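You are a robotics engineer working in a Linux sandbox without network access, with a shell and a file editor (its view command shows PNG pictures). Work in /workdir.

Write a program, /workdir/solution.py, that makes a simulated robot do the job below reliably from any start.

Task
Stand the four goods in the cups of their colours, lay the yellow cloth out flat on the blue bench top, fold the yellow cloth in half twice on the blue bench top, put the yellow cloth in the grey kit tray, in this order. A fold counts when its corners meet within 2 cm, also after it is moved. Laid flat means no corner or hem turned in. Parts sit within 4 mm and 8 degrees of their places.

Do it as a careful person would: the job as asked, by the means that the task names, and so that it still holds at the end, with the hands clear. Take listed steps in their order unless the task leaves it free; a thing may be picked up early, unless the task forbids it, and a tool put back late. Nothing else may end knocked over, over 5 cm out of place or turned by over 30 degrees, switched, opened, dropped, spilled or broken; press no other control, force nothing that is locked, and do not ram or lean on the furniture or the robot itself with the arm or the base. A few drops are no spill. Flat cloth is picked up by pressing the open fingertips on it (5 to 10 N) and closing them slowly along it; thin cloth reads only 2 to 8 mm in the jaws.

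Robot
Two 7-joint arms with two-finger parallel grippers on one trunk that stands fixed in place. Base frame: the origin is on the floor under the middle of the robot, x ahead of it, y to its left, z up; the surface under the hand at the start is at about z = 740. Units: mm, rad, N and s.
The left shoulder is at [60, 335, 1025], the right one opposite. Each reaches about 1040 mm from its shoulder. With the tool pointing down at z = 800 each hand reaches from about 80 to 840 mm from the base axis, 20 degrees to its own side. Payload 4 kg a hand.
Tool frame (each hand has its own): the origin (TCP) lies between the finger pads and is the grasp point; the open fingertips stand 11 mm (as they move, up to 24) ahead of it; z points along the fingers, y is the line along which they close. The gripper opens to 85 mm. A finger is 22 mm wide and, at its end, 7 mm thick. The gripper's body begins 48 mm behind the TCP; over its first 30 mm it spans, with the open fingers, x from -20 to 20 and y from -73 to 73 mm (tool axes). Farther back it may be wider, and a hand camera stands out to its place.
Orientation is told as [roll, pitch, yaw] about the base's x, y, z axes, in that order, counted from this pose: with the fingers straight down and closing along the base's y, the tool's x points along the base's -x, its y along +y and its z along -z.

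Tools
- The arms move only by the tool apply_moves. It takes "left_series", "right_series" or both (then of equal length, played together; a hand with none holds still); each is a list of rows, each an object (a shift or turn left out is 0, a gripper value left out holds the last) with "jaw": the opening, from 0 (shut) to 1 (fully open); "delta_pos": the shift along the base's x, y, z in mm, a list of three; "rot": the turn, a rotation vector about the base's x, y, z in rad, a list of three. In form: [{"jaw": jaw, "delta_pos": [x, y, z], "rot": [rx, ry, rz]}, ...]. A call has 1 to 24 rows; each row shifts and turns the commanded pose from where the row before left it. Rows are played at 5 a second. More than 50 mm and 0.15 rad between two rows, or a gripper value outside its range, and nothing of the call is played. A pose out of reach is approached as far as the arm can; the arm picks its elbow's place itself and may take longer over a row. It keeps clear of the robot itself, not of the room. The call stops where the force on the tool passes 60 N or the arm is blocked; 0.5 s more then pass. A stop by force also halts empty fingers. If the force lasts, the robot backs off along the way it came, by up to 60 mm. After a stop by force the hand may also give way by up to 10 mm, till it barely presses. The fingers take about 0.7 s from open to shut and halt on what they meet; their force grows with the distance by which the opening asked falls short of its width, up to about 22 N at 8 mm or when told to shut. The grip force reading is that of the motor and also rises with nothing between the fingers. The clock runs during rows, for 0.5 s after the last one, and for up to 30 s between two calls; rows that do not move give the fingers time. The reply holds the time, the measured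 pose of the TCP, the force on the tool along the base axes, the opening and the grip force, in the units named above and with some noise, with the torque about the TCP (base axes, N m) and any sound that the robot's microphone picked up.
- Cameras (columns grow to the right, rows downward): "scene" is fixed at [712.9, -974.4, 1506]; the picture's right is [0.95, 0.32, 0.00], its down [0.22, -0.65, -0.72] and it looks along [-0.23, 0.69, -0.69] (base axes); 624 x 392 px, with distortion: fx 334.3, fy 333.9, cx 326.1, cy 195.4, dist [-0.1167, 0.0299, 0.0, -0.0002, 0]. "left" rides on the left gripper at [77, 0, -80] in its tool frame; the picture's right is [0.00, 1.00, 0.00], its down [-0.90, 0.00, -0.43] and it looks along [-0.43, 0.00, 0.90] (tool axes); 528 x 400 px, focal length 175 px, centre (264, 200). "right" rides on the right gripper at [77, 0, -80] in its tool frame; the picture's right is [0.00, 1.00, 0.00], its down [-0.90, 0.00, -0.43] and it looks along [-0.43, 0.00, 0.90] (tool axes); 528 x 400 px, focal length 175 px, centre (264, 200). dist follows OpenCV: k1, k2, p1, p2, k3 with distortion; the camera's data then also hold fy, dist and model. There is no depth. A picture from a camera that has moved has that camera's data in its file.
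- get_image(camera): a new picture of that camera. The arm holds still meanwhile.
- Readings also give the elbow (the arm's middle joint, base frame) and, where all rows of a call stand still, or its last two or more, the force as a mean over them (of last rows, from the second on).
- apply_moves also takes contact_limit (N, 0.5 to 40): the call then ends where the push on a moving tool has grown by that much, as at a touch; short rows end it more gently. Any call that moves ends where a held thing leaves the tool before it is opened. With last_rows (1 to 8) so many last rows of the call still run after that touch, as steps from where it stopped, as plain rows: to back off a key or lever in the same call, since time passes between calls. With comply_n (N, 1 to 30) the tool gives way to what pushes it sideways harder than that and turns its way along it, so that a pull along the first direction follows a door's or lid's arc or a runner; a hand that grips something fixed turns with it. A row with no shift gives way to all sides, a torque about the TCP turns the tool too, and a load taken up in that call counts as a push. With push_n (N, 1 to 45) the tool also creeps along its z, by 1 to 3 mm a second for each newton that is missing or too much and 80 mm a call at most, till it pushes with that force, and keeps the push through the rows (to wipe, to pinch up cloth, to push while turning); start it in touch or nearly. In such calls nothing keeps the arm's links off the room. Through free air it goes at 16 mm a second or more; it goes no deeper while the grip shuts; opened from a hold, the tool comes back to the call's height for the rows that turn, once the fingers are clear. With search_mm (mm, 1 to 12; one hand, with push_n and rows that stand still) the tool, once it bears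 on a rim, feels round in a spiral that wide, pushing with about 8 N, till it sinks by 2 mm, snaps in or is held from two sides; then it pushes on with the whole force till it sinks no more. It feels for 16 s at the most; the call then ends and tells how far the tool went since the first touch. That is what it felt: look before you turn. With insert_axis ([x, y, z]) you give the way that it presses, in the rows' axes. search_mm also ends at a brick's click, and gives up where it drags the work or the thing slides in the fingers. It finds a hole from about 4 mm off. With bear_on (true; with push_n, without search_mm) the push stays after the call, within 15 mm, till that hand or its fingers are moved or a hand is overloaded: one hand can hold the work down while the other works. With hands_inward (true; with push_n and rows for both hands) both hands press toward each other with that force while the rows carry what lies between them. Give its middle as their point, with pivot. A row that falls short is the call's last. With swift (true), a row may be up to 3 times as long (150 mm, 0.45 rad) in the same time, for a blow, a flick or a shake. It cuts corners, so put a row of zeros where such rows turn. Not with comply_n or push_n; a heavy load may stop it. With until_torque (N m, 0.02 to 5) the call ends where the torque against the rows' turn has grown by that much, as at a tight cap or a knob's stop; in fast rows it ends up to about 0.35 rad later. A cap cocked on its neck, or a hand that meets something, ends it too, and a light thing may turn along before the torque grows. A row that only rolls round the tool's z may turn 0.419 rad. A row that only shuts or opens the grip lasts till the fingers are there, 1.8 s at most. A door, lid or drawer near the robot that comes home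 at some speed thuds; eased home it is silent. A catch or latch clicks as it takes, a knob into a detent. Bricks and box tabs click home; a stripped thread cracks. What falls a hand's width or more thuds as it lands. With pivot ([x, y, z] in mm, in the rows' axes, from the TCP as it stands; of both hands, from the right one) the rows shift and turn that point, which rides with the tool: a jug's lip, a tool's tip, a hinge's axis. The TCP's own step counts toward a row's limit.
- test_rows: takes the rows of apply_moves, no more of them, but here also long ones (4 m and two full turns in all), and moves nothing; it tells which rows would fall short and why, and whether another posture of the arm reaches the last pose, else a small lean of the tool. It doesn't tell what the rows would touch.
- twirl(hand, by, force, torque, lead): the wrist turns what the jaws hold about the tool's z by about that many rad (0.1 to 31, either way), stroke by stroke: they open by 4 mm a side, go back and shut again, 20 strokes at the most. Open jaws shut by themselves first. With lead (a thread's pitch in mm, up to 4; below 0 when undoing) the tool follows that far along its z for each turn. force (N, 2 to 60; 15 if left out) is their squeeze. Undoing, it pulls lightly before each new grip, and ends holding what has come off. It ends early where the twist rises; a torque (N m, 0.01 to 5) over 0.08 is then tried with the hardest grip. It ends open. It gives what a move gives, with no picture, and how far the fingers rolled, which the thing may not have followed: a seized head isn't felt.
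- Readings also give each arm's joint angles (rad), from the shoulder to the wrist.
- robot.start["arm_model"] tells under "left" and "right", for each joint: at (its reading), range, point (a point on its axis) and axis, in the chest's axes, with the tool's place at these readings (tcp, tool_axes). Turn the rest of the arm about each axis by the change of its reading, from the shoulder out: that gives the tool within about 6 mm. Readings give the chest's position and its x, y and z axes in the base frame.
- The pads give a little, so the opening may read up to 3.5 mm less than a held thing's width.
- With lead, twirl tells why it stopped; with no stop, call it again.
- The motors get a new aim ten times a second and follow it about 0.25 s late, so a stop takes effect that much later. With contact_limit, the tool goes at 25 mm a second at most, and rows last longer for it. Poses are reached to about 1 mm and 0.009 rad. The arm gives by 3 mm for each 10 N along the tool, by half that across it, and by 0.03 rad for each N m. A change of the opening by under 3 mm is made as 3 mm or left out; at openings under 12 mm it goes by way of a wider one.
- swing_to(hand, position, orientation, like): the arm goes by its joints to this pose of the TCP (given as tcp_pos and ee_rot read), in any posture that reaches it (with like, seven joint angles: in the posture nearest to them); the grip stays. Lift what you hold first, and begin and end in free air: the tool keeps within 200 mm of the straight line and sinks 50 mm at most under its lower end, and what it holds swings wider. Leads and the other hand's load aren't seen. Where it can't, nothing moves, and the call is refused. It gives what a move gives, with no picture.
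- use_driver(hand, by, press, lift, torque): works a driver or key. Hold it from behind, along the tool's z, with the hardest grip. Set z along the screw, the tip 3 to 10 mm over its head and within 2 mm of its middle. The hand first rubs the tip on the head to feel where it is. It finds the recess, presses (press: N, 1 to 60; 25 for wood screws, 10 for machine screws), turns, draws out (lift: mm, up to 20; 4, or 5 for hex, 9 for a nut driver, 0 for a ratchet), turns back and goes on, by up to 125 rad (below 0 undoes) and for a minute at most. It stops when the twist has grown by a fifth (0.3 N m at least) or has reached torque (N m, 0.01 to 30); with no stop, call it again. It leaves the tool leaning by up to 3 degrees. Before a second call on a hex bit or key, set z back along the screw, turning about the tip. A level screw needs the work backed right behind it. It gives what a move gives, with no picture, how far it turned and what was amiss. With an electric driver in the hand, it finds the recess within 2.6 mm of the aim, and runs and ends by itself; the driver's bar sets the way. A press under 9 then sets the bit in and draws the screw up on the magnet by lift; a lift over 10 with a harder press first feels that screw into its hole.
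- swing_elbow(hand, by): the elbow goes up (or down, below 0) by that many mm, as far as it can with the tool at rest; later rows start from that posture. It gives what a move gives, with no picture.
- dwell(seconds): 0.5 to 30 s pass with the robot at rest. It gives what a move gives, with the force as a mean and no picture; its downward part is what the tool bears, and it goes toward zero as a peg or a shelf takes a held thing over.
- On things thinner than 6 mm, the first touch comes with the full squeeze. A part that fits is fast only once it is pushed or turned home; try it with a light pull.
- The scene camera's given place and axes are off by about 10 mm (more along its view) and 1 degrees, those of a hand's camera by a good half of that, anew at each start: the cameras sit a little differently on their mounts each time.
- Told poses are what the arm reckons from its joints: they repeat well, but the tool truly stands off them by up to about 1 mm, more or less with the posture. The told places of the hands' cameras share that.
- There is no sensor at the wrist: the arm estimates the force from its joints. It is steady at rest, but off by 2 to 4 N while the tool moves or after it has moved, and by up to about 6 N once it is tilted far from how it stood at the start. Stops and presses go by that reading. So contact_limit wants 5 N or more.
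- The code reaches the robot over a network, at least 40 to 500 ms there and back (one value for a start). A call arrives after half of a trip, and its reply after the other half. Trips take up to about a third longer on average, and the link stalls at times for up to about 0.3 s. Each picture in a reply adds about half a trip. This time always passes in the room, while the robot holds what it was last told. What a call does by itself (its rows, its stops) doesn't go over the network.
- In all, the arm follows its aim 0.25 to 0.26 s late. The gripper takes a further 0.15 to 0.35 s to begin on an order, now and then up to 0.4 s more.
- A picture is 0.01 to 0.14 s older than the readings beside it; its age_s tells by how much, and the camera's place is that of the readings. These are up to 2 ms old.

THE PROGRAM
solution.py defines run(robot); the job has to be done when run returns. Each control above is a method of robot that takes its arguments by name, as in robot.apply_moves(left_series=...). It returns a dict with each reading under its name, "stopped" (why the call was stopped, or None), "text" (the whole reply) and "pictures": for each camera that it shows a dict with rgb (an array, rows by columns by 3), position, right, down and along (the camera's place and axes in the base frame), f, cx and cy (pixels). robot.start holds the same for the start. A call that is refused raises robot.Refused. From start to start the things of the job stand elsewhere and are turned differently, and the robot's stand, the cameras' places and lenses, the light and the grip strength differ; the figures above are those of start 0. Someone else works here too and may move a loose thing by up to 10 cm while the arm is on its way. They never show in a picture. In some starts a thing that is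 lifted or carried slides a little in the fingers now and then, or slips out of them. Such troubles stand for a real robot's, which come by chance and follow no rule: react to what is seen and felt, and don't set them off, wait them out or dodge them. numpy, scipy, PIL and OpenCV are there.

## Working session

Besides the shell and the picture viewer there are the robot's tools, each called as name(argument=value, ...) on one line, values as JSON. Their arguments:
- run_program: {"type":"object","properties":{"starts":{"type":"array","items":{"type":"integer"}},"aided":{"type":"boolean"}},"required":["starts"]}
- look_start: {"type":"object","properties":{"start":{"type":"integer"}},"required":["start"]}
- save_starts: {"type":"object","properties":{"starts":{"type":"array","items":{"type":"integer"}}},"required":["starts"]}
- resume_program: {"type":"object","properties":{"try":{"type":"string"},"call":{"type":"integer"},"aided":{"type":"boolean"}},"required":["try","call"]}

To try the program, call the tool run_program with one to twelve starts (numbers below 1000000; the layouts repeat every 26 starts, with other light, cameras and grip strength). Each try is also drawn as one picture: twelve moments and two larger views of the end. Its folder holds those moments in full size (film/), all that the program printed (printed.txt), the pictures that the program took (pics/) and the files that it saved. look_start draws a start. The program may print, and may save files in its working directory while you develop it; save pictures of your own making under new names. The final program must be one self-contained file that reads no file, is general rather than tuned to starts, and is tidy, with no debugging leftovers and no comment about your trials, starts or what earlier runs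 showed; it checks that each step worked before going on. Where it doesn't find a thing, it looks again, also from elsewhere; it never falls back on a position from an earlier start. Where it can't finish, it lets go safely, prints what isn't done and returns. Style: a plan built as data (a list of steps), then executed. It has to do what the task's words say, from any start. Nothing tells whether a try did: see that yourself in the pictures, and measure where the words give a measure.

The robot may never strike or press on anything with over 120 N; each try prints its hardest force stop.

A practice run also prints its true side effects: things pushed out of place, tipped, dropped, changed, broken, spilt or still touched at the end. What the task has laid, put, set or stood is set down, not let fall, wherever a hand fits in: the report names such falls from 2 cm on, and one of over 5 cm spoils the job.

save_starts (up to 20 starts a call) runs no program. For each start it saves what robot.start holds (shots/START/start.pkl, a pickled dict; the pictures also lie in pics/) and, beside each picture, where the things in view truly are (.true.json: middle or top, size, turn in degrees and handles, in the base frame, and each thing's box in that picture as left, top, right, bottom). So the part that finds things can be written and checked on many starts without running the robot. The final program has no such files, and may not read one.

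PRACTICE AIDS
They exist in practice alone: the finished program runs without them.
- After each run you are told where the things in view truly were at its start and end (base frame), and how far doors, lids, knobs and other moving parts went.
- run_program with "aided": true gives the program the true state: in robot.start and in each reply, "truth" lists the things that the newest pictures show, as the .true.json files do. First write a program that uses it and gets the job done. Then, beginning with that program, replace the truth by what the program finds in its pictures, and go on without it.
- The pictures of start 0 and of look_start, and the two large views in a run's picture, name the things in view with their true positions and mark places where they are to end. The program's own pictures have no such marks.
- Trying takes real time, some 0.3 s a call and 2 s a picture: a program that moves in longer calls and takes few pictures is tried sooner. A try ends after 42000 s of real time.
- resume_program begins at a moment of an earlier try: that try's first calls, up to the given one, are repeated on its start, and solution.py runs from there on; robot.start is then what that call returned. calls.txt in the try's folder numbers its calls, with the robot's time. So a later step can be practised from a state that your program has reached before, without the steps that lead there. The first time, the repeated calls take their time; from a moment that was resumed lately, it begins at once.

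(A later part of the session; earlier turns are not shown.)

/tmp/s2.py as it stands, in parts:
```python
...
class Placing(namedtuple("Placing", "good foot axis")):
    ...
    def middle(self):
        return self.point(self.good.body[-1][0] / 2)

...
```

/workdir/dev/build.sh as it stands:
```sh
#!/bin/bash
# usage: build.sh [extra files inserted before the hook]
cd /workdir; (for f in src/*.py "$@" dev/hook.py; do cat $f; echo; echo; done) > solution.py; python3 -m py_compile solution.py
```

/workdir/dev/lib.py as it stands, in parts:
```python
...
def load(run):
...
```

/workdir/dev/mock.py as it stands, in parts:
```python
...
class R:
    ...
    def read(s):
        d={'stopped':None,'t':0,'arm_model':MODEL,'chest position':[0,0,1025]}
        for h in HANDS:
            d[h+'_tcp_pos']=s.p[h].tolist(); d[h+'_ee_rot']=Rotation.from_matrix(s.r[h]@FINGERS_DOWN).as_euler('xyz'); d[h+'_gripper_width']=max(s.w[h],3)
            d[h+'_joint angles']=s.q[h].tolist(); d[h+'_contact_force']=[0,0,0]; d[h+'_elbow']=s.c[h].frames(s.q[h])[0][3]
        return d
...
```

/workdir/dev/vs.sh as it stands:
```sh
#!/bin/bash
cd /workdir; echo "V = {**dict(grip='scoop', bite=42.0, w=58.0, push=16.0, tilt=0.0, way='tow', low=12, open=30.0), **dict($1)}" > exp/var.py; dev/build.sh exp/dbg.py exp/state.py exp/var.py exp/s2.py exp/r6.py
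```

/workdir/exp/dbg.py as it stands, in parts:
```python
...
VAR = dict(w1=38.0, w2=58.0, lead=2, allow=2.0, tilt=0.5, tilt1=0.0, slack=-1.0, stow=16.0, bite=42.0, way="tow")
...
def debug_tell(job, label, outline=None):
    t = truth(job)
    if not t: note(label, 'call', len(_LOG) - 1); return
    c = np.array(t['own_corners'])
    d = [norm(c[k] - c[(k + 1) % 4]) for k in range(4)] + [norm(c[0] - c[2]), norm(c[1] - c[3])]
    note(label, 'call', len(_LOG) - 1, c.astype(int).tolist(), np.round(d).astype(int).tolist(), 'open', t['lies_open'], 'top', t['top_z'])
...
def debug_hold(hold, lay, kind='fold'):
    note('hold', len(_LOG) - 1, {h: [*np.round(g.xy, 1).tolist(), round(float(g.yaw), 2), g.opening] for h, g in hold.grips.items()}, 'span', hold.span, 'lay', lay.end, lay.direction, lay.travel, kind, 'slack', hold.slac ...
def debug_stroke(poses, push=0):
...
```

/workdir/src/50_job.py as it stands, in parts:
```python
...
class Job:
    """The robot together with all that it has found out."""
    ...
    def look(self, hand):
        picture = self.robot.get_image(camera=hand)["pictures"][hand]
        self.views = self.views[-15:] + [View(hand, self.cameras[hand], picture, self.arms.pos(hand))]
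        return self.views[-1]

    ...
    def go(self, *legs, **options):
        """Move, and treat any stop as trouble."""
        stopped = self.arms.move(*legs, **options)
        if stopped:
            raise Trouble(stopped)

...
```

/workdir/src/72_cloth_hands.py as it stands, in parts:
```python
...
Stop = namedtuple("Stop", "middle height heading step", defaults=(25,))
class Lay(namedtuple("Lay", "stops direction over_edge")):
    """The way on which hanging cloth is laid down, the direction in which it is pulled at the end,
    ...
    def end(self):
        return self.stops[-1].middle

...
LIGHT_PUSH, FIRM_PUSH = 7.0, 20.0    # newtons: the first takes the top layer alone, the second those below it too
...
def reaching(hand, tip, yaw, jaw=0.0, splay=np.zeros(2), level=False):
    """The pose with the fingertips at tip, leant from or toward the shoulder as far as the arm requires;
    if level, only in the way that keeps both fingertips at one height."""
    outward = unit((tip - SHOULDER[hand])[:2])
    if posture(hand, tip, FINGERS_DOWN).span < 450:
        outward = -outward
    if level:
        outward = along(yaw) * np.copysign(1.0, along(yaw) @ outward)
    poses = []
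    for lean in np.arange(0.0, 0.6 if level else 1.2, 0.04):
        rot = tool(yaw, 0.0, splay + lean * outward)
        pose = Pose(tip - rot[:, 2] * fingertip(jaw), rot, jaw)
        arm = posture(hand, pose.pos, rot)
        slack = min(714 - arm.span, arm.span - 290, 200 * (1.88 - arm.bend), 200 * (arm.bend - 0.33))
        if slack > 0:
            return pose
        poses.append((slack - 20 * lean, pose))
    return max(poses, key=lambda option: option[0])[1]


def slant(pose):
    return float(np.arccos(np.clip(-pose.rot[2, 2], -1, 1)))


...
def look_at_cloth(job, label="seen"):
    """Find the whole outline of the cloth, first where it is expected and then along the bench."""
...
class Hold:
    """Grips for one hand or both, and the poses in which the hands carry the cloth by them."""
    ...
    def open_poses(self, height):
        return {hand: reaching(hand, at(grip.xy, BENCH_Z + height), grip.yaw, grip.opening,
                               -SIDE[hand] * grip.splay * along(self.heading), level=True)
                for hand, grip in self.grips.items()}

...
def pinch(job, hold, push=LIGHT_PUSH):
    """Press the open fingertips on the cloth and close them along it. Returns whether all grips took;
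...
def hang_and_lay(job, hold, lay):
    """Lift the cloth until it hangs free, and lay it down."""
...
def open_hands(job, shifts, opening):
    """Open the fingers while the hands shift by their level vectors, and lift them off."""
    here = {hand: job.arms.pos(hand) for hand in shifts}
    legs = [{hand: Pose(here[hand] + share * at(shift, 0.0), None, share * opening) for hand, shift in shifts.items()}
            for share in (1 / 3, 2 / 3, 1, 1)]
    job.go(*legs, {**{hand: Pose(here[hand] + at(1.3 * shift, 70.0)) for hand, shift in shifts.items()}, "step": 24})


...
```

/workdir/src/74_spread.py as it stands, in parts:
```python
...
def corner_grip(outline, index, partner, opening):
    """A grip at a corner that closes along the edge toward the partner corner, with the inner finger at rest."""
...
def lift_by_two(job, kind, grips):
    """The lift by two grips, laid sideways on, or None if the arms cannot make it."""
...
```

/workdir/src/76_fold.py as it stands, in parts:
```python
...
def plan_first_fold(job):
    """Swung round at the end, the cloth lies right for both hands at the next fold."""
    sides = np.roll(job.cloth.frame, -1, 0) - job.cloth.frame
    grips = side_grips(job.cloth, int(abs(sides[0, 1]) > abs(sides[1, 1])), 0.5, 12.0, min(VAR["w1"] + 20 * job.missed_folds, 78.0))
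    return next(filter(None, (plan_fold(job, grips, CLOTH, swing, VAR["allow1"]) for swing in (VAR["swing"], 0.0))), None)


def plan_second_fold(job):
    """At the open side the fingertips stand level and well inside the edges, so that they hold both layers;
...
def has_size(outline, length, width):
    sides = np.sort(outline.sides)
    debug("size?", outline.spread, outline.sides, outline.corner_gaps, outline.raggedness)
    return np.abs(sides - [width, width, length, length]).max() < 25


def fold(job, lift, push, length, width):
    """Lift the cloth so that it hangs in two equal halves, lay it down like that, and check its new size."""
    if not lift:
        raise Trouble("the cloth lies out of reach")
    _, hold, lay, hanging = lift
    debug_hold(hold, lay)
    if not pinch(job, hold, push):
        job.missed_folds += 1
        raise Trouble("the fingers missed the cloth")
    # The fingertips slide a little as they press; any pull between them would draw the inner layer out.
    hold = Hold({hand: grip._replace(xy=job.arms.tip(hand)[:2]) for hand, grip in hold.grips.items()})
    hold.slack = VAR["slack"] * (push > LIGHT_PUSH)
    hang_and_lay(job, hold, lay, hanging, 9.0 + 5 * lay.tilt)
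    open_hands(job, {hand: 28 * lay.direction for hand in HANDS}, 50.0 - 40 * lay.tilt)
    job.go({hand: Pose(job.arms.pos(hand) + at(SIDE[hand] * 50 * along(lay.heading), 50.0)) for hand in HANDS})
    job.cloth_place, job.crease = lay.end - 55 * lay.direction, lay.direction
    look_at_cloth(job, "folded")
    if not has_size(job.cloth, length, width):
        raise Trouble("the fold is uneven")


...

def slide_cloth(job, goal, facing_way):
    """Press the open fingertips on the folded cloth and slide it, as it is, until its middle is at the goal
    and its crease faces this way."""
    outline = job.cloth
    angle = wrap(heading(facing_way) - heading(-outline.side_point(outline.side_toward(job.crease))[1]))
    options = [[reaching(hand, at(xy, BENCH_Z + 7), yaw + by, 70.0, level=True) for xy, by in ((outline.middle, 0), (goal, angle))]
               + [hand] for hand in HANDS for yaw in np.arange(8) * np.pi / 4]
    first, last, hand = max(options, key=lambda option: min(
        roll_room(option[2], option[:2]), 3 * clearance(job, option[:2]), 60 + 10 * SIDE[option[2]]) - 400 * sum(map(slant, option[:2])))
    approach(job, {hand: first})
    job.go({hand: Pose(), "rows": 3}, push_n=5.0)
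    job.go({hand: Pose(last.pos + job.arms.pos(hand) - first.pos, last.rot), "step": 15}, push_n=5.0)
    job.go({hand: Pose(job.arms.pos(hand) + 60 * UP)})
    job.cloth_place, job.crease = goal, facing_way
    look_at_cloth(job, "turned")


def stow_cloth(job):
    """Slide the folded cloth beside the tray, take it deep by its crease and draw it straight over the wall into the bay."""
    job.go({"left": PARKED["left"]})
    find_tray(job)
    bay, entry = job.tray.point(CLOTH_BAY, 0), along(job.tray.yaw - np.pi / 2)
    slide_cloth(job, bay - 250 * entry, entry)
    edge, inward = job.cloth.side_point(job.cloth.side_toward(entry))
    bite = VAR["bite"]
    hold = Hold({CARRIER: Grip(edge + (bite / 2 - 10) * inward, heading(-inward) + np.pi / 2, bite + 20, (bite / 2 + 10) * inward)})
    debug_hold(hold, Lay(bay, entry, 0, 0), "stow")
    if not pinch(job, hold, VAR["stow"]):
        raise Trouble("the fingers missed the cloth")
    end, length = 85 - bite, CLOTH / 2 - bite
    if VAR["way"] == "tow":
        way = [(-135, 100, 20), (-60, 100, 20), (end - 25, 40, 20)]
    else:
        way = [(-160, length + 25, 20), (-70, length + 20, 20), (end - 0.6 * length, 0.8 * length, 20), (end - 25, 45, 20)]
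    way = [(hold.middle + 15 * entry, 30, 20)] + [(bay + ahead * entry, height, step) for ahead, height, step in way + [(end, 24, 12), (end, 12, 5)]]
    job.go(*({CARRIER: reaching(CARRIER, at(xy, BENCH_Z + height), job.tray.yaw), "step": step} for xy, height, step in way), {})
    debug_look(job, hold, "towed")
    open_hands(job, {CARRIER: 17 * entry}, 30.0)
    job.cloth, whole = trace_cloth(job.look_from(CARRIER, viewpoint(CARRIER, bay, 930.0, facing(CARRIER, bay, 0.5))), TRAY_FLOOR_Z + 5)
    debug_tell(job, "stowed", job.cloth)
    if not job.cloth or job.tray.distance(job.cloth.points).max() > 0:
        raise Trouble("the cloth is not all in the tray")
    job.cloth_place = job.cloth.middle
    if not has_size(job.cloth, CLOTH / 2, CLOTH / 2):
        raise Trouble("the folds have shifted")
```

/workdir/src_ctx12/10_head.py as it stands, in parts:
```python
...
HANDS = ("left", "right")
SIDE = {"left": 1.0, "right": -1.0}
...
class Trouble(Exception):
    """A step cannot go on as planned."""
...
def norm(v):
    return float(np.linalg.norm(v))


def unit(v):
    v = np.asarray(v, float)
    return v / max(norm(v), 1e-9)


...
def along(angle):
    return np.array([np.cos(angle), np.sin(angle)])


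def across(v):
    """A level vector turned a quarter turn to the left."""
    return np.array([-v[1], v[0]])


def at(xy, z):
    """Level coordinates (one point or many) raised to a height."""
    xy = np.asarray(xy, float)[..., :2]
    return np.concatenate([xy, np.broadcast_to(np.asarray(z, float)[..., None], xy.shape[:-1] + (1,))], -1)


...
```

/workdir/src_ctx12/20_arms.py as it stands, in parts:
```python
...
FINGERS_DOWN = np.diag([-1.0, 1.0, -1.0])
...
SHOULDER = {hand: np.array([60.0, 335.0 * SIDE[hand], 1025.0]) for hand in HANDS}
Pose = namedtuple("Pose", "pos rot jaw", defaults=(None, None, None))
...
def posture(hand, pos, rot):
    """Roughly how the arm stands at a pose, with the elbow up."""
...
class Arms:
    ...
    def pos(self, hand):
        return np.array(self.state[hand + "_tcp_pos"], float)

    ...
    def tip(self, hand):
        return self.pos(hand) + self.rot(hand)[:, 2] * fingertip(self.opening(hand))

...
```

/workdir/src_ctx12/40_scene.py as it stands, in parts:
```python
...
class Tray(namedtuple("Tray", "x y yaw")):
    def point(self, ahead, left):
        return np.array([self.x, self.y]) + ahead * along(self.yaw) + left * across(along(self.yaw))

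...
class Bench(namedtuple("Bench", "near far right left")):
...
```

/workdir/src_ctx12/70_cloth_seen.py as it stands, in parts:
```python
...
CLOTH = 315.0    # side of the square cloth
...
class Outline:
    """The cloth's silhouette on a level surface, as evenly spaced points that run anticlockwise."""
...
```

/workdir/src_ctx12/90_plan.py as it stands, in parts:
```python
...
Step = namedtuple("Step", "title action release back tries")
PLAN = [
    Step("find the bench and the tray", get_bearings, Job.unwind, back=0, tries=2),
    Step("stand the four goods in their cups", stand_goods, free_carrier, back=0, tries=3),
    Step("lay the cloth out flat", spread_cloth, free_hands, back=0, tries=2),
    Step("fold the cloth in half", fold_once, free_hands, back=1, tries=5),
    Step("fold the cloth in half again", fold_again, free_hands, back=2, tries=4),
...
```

```bash
cd /workdir && python3 - <<'E'
import json,glob,pickle,numpy as np
out=[]
for n in range(26):
    f=glob.glob(f'/workdir/shots/{n}/pics/*scene*.true.json')[0]; T=json.load(open(f)); T=T if isinstance(T,list) else T.get('things',T)
    g=lambda k,key:[t for t in T if k in t['name'] and key in t][0]
    b=g('bench','top')['top']; t=g('kit tray','centre')
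    out.append(((b[0]-289,b[0]+289,b[1]-549,b[1]+549),(t['centre'][0],t['centre'][1],float(np.radians(t['yaw']+90)))))
    print(n,round(b[0]-289),round(b[1]),[round(x) for x in t['centre'][:2]],round(t['yaw']+90),end=' | ')
pickle.dump(out,open('dev/layouts.pkl','wb'))
E
cat > dev/t61.py <<'E'
# feasibility of the drags over all layouts
import sys; sys.path.insert(0,'/workdir/dev'); from lib import *
import lib
job=Job.__new__(Job); job.goods,job.missed_folds={},0
_bh=best_hold; C=[]
def bh(job,grips,lf):
    r=_bh(job,grips,lf); C.append(r[2]); return r
lib.best_hold=bh
def rect(c,d,a,b):
    P=[c+d*u*a+across(d)*v*b for u,v in ((-1,-1),(1,-1),(1,1),(-1,1))]
    return Outline(np.concatenate([np.linspace(p,q,60,endpoint=False) for p,q in zip(P,np.roll(P,-1,0))]))
seen=set()
for n,(b,t) in enumerate(pickle.load(open('/workdir/dev/layouts.pkl','rb'))):
    if (b,t) in seen: continue
    seen.add((b,t)); job.bench,job.tray=Bench(*b),Tray(*t); s='%d near %d by %d:'%(n,b[0],b[3]-549); t0=time.time()
    y=max(t[1]+340,50) if abs(t[2])<.5 else 250
    job.cloth=rect(np.array([max(b[0]+220,470),y]),along(0.),157,157)
    o=job.cloth; far=[i for i in o.corners if o.points[i][0]>o.middle[0]]
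    l=lift_by_two(job,'edge',[corner_grip(o,far[0],far[1],44.),corner_grip(o,far[1],far[0],44.)])
    s+=' E '+('%s %s c%.0f'%('drag' if l.lay.over_edge else 'land',l.lay.end.round(),C[-1]) if l else 'none')
    l=plan_first_fold(job); s+=' F1 '+('%s h%.1f c%.0f'%(l.lay.end.round(),l.lay.heading,C[-1]) if l else 'none %.0f'%C[-1])
    if l:
        job.crease=l.lay.direction; job.cloth=rect(l.lay.end-60*l.lay.direction,l.lay.direction,79,157)
        l=plan_second_fold(job); s+=' F2 '+('%s c%.0f sl %s'%(l.lay.end.round(),C[-1],[round(slant(p),2) for p in l.hold.open_poses(5).values()]) if l else 'none %.0f'%C[-1])
    print(s,'%.1fs'%(time.time()-t0))
E
echo; python3 dev/t61.py
```

```text
0 266 -55 [465, -345] 0 | 1 416 -5 [615, -295] 0 | 2 316 -5 [515, -295] 0 | 3 366 -55 [565, -345] 0 | 4 366 -55 [565, -345] 0 | 5 416 -55 [615, -345] 0 | 6 266 -5 [465, -295] 0 | 7 416 95 [615, -195] 0 | 8 366 -5 [565, -295] 0 | 9 266 -55 [465, -345] 0 | 10 216 -5 [366, -108] -84 | 11 416 -5 [615, -295] 0 | 12 316 95 [515, -195] 0 | 13 366 -55 [565, -345] 0 | 14 366 -5 [565, -295] 0 | 15 316 -5 [515, -295] 0 | 16 216 -5 [415, -295] 0 | 17 316 -55 [515, -345] 0 | 18 216 -5 [415, -295] 0 | 19 416 -55 [615, -345] 0 | 20 316 -55 [515, -345] 0 | 21 416 -5 [615, -295] 0 | 22 366 45 [565, -245] 0 | 23 216 -5 [415, -295] 0 | 24 216 -5 [415, -295] 0 | 25 216 -5 [415, -295] 0 | 
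0 near 266 by -55: E drag [631.   0.] c14 F1 [557. -67.] h0.6 c15 F2 [424.   0.] c11 sl [0.0, 0.33] 0.3s
1 near 416 by -5: E drag [781.  30.] c12 F1 [584.  10.] h1.6 c49 F2 none -48 0.6s
2 near 316 by -5: E drag [681.  30.] c20 F1 [607. -57.] h0.6 c10 F2 [474.   0.] c11 sl [0.0, 0.33] 0.4s
3 near 366 by -55: E drag [731.   0.] c13 F1 [657.  -7.] h0.6 c11 F2 [524.   0.] c12 sl [0.0, 0.33] 0.4s
5 near 416 by -55: E drag [781.   0.] c12 F1 [584.   0.] h1.6 c51 F2 none -50 0.6s
6 near 266 by -5: E drag [631.  30.] c18 F1 [557. -57.] h0.6 c12 F2 [424.   0.] c11 sl [0.0, 0.33] 0.3s
7 near 416 by 95: E drag [781. 130.] c11 F1 [707. 103.] h0.6 c11 F2 none -63 0.5s
8 near 366 by -5: E drag [731.  30.] c15 F1 [657.   3.] h0.6 c14 F2 [524.   0.] c12 sl [0.0, 0.33] 0.4s
10 near 216 by -5: E drag [581. 240.] c14 F1 [507. 163.] h0.6 c8 F2 [374. 150.] c11 sl [0.0, 0.33] 0.3s
12 near 316 by 95: E drag [681. 130.] c13 F1 [607.  43.] h0.6 c20 F2 [474.  30.] c12 sl [0.0, 0.33] 0.3s
16 near 216 by -5: E drag [581.  30.] c12 F1 [507. -57.] h0.6 c24 F2 [374.   0.] c8 sl [0.0, 0.33] 0.3s
17 near 316 by -55: E drag [681.   0.] c27 F1 [607. -67.] h0.6 c12 F2 [474.   0.] c11 sl [0.0, 0.33] 0.3s
22 near 366 by 45: E drag [731.  80.] c11 F1 [657.  -7.] h0.6 c11 F2 [524.   0.] c12 sl [0.0, 0.33] 0.3s
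```

```bash
cd /workdir && python3 - <<'E'
p='src/72_cloth_hands.py'; s=open(p).read()
s=s.replace('''    outward = unit((tip - SHOULDER[hand])[:2])
    if posture(hand, tip, FINGERS_DOWN).span < 450:
        outward = -outward
''','''    outward = unit((tip - SHOULDER[hand])[:2]) if posture(hand, tip, FINGERS_DOWN).span > 450 else along(np.pi)
''')
open(p,'w').write(s)
p='src/76_fold.py'; s=open(p).read()
old=s[s.index("def fold(job"):s.index("def slide_cloth(")]
new='''def fold(job, lift, push, flop, length, width):
    """Lift the cloth so that it hangs in two equal halves, lay it down like that, and check its new size.
    The fingers leave a ridge along the crease, unless they flop it over as they open."""
    if not lift:
        raise Trouble("the cloth lies out of reach")
    _, hold, lay = lift
    debug_hold(hold, lay)
    if not pinch(job, hold, push):
        job.missed_folds += 1
        raise Trouble("the fingers missed the cloth")
    # The fingertips slide a little as they press; any pull between them would draw the inner layer out.
    hold = Hold({hand: grip._replace(xy=job.arms.tip(hand)[:2]) for hand, grip in hold.grips.items()})
    hold.slack = VAR["slack"] * (push > LIGHT_PUSH)
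    hang_and_lay(job, hold, lay)
    open_hands(job, {hand: 28 * flop * lay.direction for hand in HANDS}, 50.0 if flop else 30.0)
    job.go({hand: Pose(job.arms.pos(hand) + at(SIDE[hand] * 50 * along(lay.heading), 50.0)) for hand in HANDS})
    job.cloth_place, job.crease = lay.end - 55 * lay.direction, lay.direction
    look_at_cloth(job, "folded")
    if not has_size(job.cloth, length, width):
        raise Trouble("the fold is uneven")


def fold_once(job):
    fold(job, plan_first_fold(job), LIGHT_PUSH, True, CLOTH, CLOTH / 2)


def fold_again(job):
    lift = plan_second_fold(job)
    if not lift:
        place = np.array([min(job.bench.near + 240, 600), job.tray.point(0, 330)[1]])
        slide_cloth(job, place, np.array([0.0, np.copysign(1.0, job.crease[1])]))
        lift = plan_second_fold(job)
    fold(job, lift, FIRM_PUSH, False, CLOTH / 2, CLOTH / 2 - 12)


'''
s=s.replace(old,new)
s=s.replace('debug_hold(hold, Lay(bay, entry, 0, 0), "stow")','debug_hold(hold, Lay([Stop(bay, 0, 0)], entry, False), "stow")')
open(p,'w').write(s)
p='exp/dbg.py'; s=open(p).read()
import re
s=re.sub(r'VAR = dict\(.*\)','VAR = dict(w1=38.0, w2=58.0, lead=2, allow1=4.0, allow2=6.0, swing=0.0, slack=-1.0, stow=16.0, bite=42.0, way="tow")',s,count=1)
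s=s.replace("lay.direction, lay.travel, kind, 'slack', hold.slack, 'tilt', lay.tilt)","lay.direction, round(norm(lay.end - lay.stops[0].middle)), kind, 'slack', hold.slack, 'drag' if lay.over_edge else 'land')")
open(p,'w').write(s)
E
python3 dev/t61.py | cut -c1-100 | head -14; grep -n "## hold\|## folded\|## seen\|## var\|## corner" runs/052_start94/dbg.txt | cut -c1-200 | grep -B3 -A1 " fold " | head -12; cat dev/mock.py | head -30 | cut -c1-200
```

```text
0 near 266 by -55: E drag [631.   0.] c14 F1 [557. -67.] h0.6 c12 F2 [424.   0.] c16 sl [0.0, 0.33] 
1 near 416 by -5: E drag [781.  30.] c12 F1 [584.  10.] h1.6 c49 F2 none -48 0.6s
2 near 316 by -5: E drag [681.  30.] c20 F1 [607. -57.] h0.6 c10 F2 [474.   0.] c9 sl [0.0, 0.33] 0.
3 near 366 by -55: E drag [731.   0.] c13 F1 [657.  -7.] h0.6 c11 F2 [524.   0.] c12 sl [0.0, 0.33] 
5 near 416 by -55: E drag [781.   0.] c12 F1 [584.   0.] h1.6 c51 F2 none -50 0.6s
6 near 266 by -5: E drag [631.  30.] c15 F1 [557. -57.] h0.6 c9 F2 [424.   0.] c16 sl [0.0, 0.33] 0.
7 near 416 by 95: E drag [781. 130.] c11 F1 [707. 103.] h0.6 c11 F2 none -63 0.5s
8 near 366 by -5: E drag [731.  30.] c15 F1 [657.   3.] h0.6 c14 F2 [524.   0.] c12 sl [0.0, 0.33] 0
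10 near 216 by -5: E drag [581. 240.] c14 F1 [507. 163.] h0.6 c9 F2 [374. 150.] c11 sl [0.0, 0.33] 0
12 near 316 by 95: E drag [681. 130.] c12 F1 [607.  43.] h0.6 c20 F2 [474.  30.] c8 sl [0.0, 0.33] 0
16 near 216 by -5: E drag [581.  30.] c12 F1 [507. -57.] h0.6 c18 F2 [374.   0.] c9 sl [0.0, 0.33] 0
17 near 316 by -55: E drag [681.   0.] c27 F1 [607. -67.] h0.6 c12 F2 [474.   0.] c9 sl [0.0, 0.33] 
22 near 366 by 45: E drag [731.  80.] c11 F1 [657.  -7.] h0.6 c11 F2 [524.   0.] c12 sl [0.0, 0.33] 
244:## corner 170 3 5.43
253:## seen call 177 [[687, 233, 747], [373, 246, 747], [365, -61, 746], [676, -80, 741]] [314, 307, 312, 313, 436, 445] open 1.00 top 751.00
256:## corner 179 3 2.93
261:## hold 179 {'left': [527.3, 230.2, -1.6, 38.0], 'right': [519.1, -61.6, 4.68, 38.0]} span 291.97 lay [495. 100.] [ 0.34 -0.94] 270 fold slack 0.00 tilt 0.50
279:## folded call 194 [[596, 280, 741], [598, 278, 749], [306, 174, 748], [300, 169, 747]] [8, 310, 8, 316, 309, 317] open 0.51 top 751.00
289:## hold 198 {'left': [456.0, 205.9, -1.22, 58.0], 'right': [496.5, 96.8, 1.93, 58.0]} span 116.37 lay [395.  40.] [-1.  0.] 250 fold slack 0.00 tilt 0.50
307:## folded call 213 [[520, 122, 741], [517, 121, 752], [507, 125, 741], [528, 112, 741]] [11, 15, 25, 13, 13, 18] open 0.26 top 758.00
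# kinematic dry run of the cloth stage with scripted outlines: catches code errors, reports reach and arm gaps
import sys,os; os.chdir('/tmp'); src=open('/workdir/solution.py').read(); exec(compile(src,'solution.py','exec'))
def poly(P):
    P=np.array(P,float); return Outline(np.concatenate([np.linspace(a,b,60,endpoint=False) for a,b in zip(P,np.roll(P,-1,0))]))
def rect(c,d,l,w): return poly([c+d*a*l/2+across(d)*b*w/2 for a,b in ((-1,-1),(1,-1),(1,1),(-1,1))])
import pickle; MODEL=pickle.load(open('/workdir/dev/ik.pkl','rb'))[0]
class R:
    class Refused(Exception): pass
    def __init__(s):
        s.c={h:Chain(MODEL[h],[0,0,1025]) for h in HANDS}; s.q={h:s.c[h].at.copy() for h in HANDS}; s.swings=0
        s.p={h:s.c[h].tcp+[0,0,1025] for h in HANDS}; s.r={h:np.array(MODEL[h]['tool_axes']).T for h in HANDS}; s.w={h:85.0 for h in HANDS}; s.start=s.read(); s.worst={}; s.rows=0
    def read(s):
        d={'stopped':None,'t':0,'arm_model':MODEL,'chest position':[0,0,1025]}
        for h in HANDS:
            d[h+'_tcp_pos']=s.p[h].tolist(); d[h+'_ee_rot']=Rotation.from_matrix(s.r[h]@FINGERS_DOWN).as_euler('xyz'); d[h+'_gripper_width']=max(s.w[h],3)
            d[h+'_joint angles']=s.q[h].tolist(); d[h+'_contact_force']=[0,0,0]; d[h+'_elbow']=s.c[h].frames(s.q[h])[0][3]
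        return d
    def settle(s,h):
        c=s.c[h]; Q=np.eye(3)
        for own in turn(c.axes*(s.q[h]-c.at)[:,None]): Q=Q@own
        Q=Q@np.array(MODEL[h]['tool_axes']).T; s.q[h]=c.after(s.q[h],dict(delta_pos=s.p[h]-c.frames(s.q[h])[2],rot=Rotation.from_matrix(s.r[h]@Q.T).as_rotvec()))
    def swing_elbow(s,hand,by):
        c=s.c[hand]; s.swings+=1
        for _ in range(200):
            P,A,t=c.frames(s.q[hand]); n=np.linalg.svd(np.c_[np.cross(A,t-P)/1000,A].T)[2][-1]*0.03
            z=[c.frames(s.q[hand]+k*n)[0][3][2] for k in (0,1,-1)]; k=np.argmax(z)
            if k==0: break
            s.q[hand]=s.q[hand]+n*(0,1,-1)[k]
        s.settle(hand); return s.read()
    def apply_moves(s,**k):
```

```bash
cd /workdir && python3 dev/mkstate.py 052_start94 && cat > exp/r7.py <<'E'
_EXTRA = dict(cloth_place=np.array([520.0, 85.0]), missed_folds=0, crease=None, load=None, upset=set(), overhang=False)
def debug_look(job, hold, label):
    debug_tell(job, label)
    for hand in hold.grips: job.look(hand)
    job.robot.get_image(camera='scene')
PLAN[:] = [Step('look', look_at_cloth, free_hands, 0, 1)] + [s._replace(tries=1) for s in PLAN[3:5]]
E
dev/build.sh exp/dbg.py exp/state.py exp/r7.py
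```

```text
(no output)
```

resume_program(try="052_start94", call=179, aided=true)

```text
start 94: the program ran to its end; ended at 459 s after 46 calls; force stops 0; side effects: none; picture: runs/053_start94/film.png
truly, at the start (base frame, mm): teal spray bottle middle [603.0, -130.0, 794.0], turned 12.0 degrees; orange keyboard brush middle [453.0, -68.0, 779.0], turned 108.0 degrees; red air blower middle [515.0, -25.0, 796.0], turned 63.0 degrees; purple swab tube middle [290.0, -95.0, 786.0], turned -126.0 degrees; yellow cloth middle [408.0, 183.0, 764.0], its own corners [[361.0, 175.0, 741.0], [419.0, 99.0, 741.0], [348.0, 143.0, 758.0], [491.0, 298.0, 742.0]], 21% lying open; blue bench top top [505.0, -5.0, 740.0], turned -90.0 degrees; grey kit tray top [379.0, -295.0, 744.0], turned -90.0 degrees; grey kit tray middle [415.0, -295.0, 755.0], turned -90.0 degrees
truly, at the end (base frame, mm): teal spray bottle middle [522.0, -217.0, 798.0], turned 6.0 degrees; orange keyboard brush middle [522.0, -268.0, 783.0], turned 48.0 degrees; red air blower middle [522.0, -321.0, 800.0], turned 41.0 degrees; purple swab tube middle [522.0, -377.0, 790.0], turned -178.0 degrees; yellow cloth middle [323.0, 4.0, 745.0], its own corners [[247.0, 72.0, 743.0], [253.0, 71.0, 741.0], [252.0, 84.0, 750.0], [245.0, 81.0, 748.0]], 25% lying open; blue bench top top [505.0, -5.0, 740.0], turned -90.0 degrees; grey kit tray top [379.0, -295.0, 744.0], turned -90.0 degrees; grey kit tray middle [415.0, -295.0, 755.0], turned -90.0 degrees; red scrap tray middle [485.0, -770.0, 754.0], turned -90.0 degrees
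```

```bash
cd /workdir && cut -c1-210 runs/053_start94/dbg.txt | grep -v get_image; cat dev/show.py
```

```text
## state of 052_start94 [0]
1 t352.0 mv8  l[485, 84, 1079] w84.8 F[-2, 1, -1] e247 r[460, -450, 950] w85.2 F[-1, -1, 0] e-414 
## seen call 2 [[687, 233, 747], [373, 246, 747], [365, -61, 746], [676, -80, 741]] [314, 307, 312, 313, 436, 445] open 1.00 top 751.00
## Done: look.
    comfort 20.96
## hold 2 {'left': [526.7, 229.9, 1.54, 38.0], 'right': [518.0, -61.8, 4.68, 38.0]} span 291.84 lay [383.35  10.  ] [ 1. -0.] 196 fold slack 0.00 drag
3 t356.5 mv12  l[524, 245, 926] w38.0 F[-1, 2, -1] e335 r[513, -122, 916] w37.6 F[-2, 0, 1] e-313 
4 t358.5 swing_elbow {'hand': 'right', 'by': 200.0} r[513, -122, 916] w37.6 F[-1, -1, 1] e-253  right hand out of reach, approached as far as the arm can: row 1
5 t359.8 mv2  l[527, 260, 913] w38.0 F[0, 2, 0] e345 r[517, -92, 913] w37.6 F[-1, -1, 2] e-239 
6 t362.6 mv6  l[527, 230, 768] w38.0 F[0, 2, 1] e315 r[518, -60, 768] w37.6 F[-1, 0, 0] e-188 
7 t379.0 mv6 {'push_n': 7.0} l[528, 229, 765] w2.0 F[-2, 2, 7] e314 r[519, -60, 766] w2.3 F[-3, 0, 7] e-189 
    pinched [2.0, 2.3] [741, 741]
8 t383.3 mv17  l[186, 155, 929] w2.0 F[2, 2, 0] e343 r[186, -135, 928] w2.3 F[0, 0, -2] e-334 
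## hanging call 8 [[201, 163, 761], [183, 165, 761], [177, -143, 760], [179, -148, 761]] [18, 308, 5, 312, 307, 313] open 0.10 top 916.00
12 t388.6 mv15  l[384, 155, 775] w2.0 F[0, 0, 1] e257 r[384, -135, 776] w2.3 F[-2, 0, 1] e-226 
## hanging call 12 [[243, 167, 741], [244, 166, 749], [242, -144, 747], [243, -148, 745]] [8, 310, 5, 315, 311, 314] open 0.50 top 764.00
16 t393.0 mv7  l[420, 154, 845] w50.4 F[-2, 1, -1] e290 r[419, -135, 845] w50.4 F[-1, 0, 0] e-253 
17 t394.4 mv2  l[420, 204, 896] w50.4 F[0, 2, 0] e326 r[419, -185, 895] w50.4 F[-2, -1, -1] e-294 
18 t397.9 mv13  l[294, 10, 1079] w85.2 F[2, 0, 0] e276 r[461, -450, 949] w85.2 F[-2, 0, 1] e-359 
## folded call 19 [[253, 169, 741], [254, 168, 749], [244, -142, 747], [245, -146, 745]] [8, 310, 5, 315, 311, 314] open 0.51 top 751.00
    size? 0.50 [154.7  315.71 160.41 316.77] [4.   1.87 0.5  6.68] 4.61
## Done: fold the cloth in half.
    comfort -44.18
20 t402.1 mv13  l[323, 11, 908] w70.5 F[-1, 0, 2] e244 r[460, -450, 950] w85.2 F[-2, 0, 0] e-359 
21 t404.1 mv6  l[323, 11, 764] w70.5 F[0, 2, 1] e173 
22 t405.5 mv3 {'push_n': 5.0} l[323, 11, 761] w70.5 F[0, 1, 2] e171 
23 t408.7 mv11 {'push_n': 5.0} l[455, 35, 758] w70.9 F[-6, 4, 8] e273 
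24 t410.1 mv2  l[456, 36, 815] w70.5 F[0, 1, -1] e288 
25 t411.1 mv1  l[455, 36, 853] w70.5 F[1, 1, 1] e297 r[460, -450, 950] w85.2 F[-2, 0, 1] e-359 
26 t413.3 swing_elbow {'hand': 'left', 'by': 200.0} l[455, 36, 853] w70.5 F[1, 1, 1] e223  left hand out of reach, approached as far as the arm can: row 1
27 t419.0 mv24  l[420, 36, 1080] w85.2 F[0, 2, 0] e206 r[460, -450, 951] w85.2 F[-1, -1, 0] e-359 
## turned call 28 [[539, 197, 741], [539, 195, 749], [266, 56, 747], [262, 53, 745]] [8, 306, 5, 312, 307, 311] open 0.51 top 752.00
    comfort 9.04
## hold 28 {'left': [405.7, 106.6, -1.09, 58.0], 'right': [459.4, 4.0, 2.05, 58.0]} span 115.84 lay [373.35   0.  ] [ 1. -0.] 186 fold slack 0.00 drag
29 t424.1 mv15  l[407, 130, 921] w58.4 F[1, 0, 2] e167 r[463, -60, 913] w58.4 F[0, -1, 0] e-215 
30 t426.6 swing_elbow {'hand': 'left', 'by': 200.0} l[407, 129, 921] w58.4 F[-2, 0, 1] e252  left hand out of reach, approached as far as the arm can: row 1
31 t427.8 mv2  l[406, 136, 909] w58.4 F[-2, 1, 1] e248 r[463, -32, 910] w58.4 F[-1, 0, 1] e-201 
32 t429.9 mv6  l[405, 106, 764] w58.4 F[1, 2, 2] e181 r[462, -2, 767] w58.4 F[-1, 1, 1] e-157 
33 t431.1 mv2 {'push_n': 20.0} l[406, 106, 761] w59.1 F[-1, 3, 15] e180 r[462, 0, 763] w59.1 F[-1, -3, 12] e-153 
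34 t437.7 mv10 {'push_n': 20.0} l[410, 104, 766] w3.6 F[0, 3, 20] e181 r[466, 5, 768] w3.2 F[0, 1, 22] e-154 
    pinched [3.6, 3.2] [742, 745]
35 t441.8 mv16  l[183, 54, 912] w3.6 F[-1, 0, 0] e264 r[183, -63, 907] w3.2 F[0, 1, 0] e-312 
## hanging call 35 [[190, 84, 757], [208, 79, 763], [185, 87, 766], [188, 82, 756]] [20, 25, 12, 3, 11, 21] open 0.08 top 913.00
39 t447.1 mv15  l[374, 52, 775] w3.6 F[-2, 1, 3] e174 r[374, -60, 774] w3.2 F[-2, 0, 2] e-211 
## hanging call 39 [[248, 72, 743], [254, 71, 741], [252, 85, 749], [246, 81, 748]] [6, 16, 7, 10, 15, 15] open 0.23 top 775.00
43 t452.6 mv7  l[374, 52, 845] w30.4 F[0, 2, 0] e206 r[374, -60, 843] w30.4 F[-1, 1, 0] e-216 
44 t453.9 mv2  l[373, 103, 895] w30.4 F[0, -1, 1] e253 r[373, -110, 893] w30.4 F[-1, 0, 0] e-257 
45 t458.4 mv18  l[283, -1, 1079] w85.2 F[1, 2, 0] e279 r[460, -450, 951] w85.2 F[-2, 0, 0] e-356 
## folded call 46 [[247, 72, 743], [253, 71, 741], [252, 84, 750], [245, 81, 748]] [6, 16, 8, 10, 15, 15] open 0.25 top 771.00
    size? 0.25 [152.41 155.68 161.91 172.91] [12.71  9.17  4.66  5.36] 9.83
## Done: fold the cloth in half again.
wall 264 cpu 2
# usage: show.py run cols scale i1 i2 ...  (call numbers of get_image)
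import sys; sys.path.insert(0,'/workdir/dev'); from lib import *
ims=[]
cols,sc=int(sys.argv[1]),float(sys.argv[2])
for a in sys.argv[3:]:
    if '_' in a: L,cams,V=load(a); run=a; continue
    for v in V:
        if v.i==int(a):
            im=bgr(v); cv2.putText(im,f'{run} #{v.i} {v.hand}',(4,14),0,0.5,(255,255,255),1); ims.append(im)
tile(ims,cols,sc=sc)
```

View /workdir/runs/053_start94/film.png

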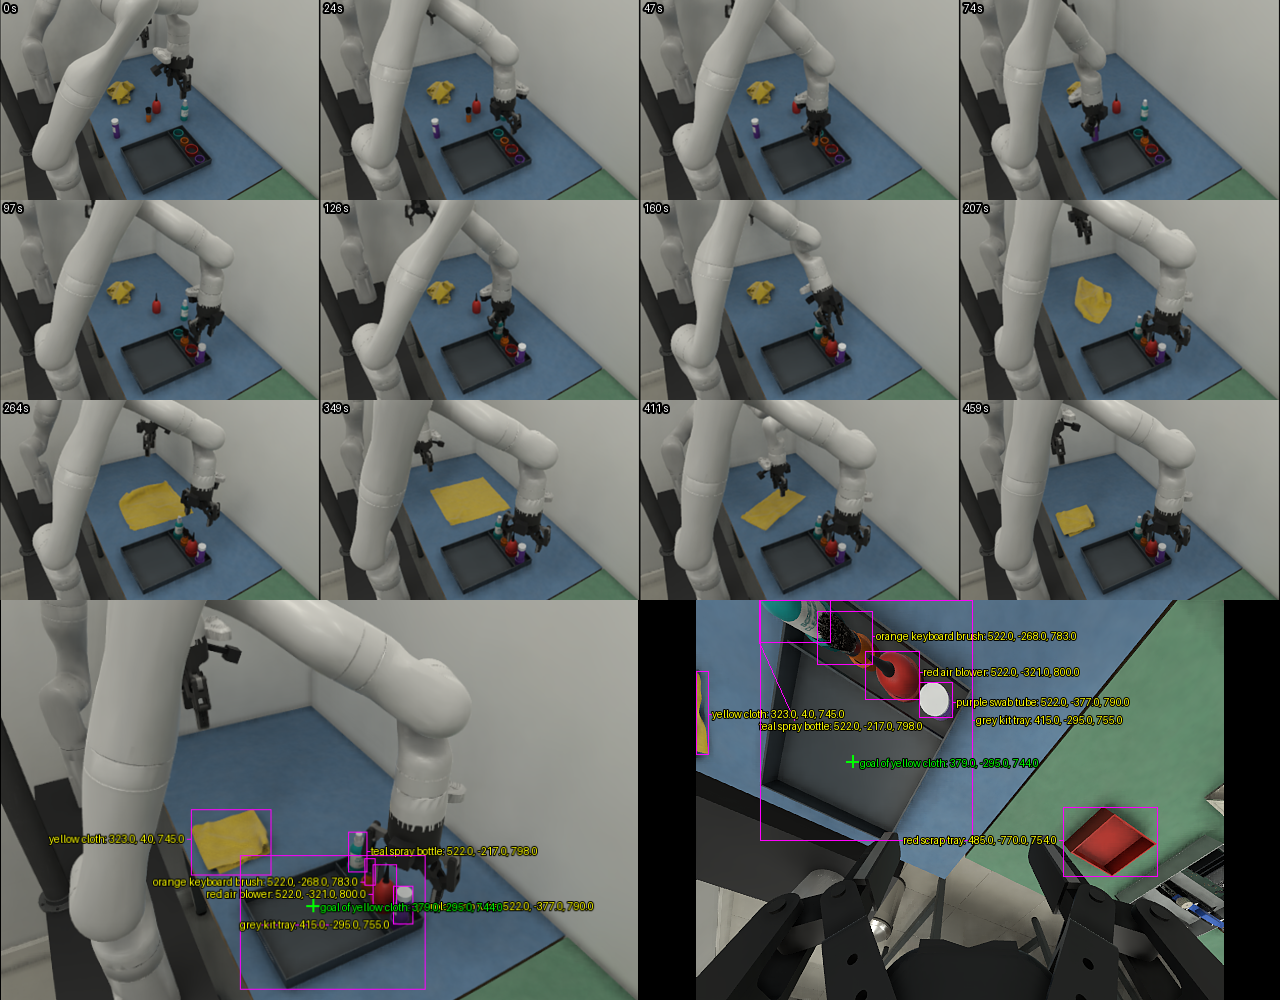

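```bash
cd /workdir && python3 dev/show.py 3 1 053_start94 19 28 46 36 40 41
```

```text
(no output)
```

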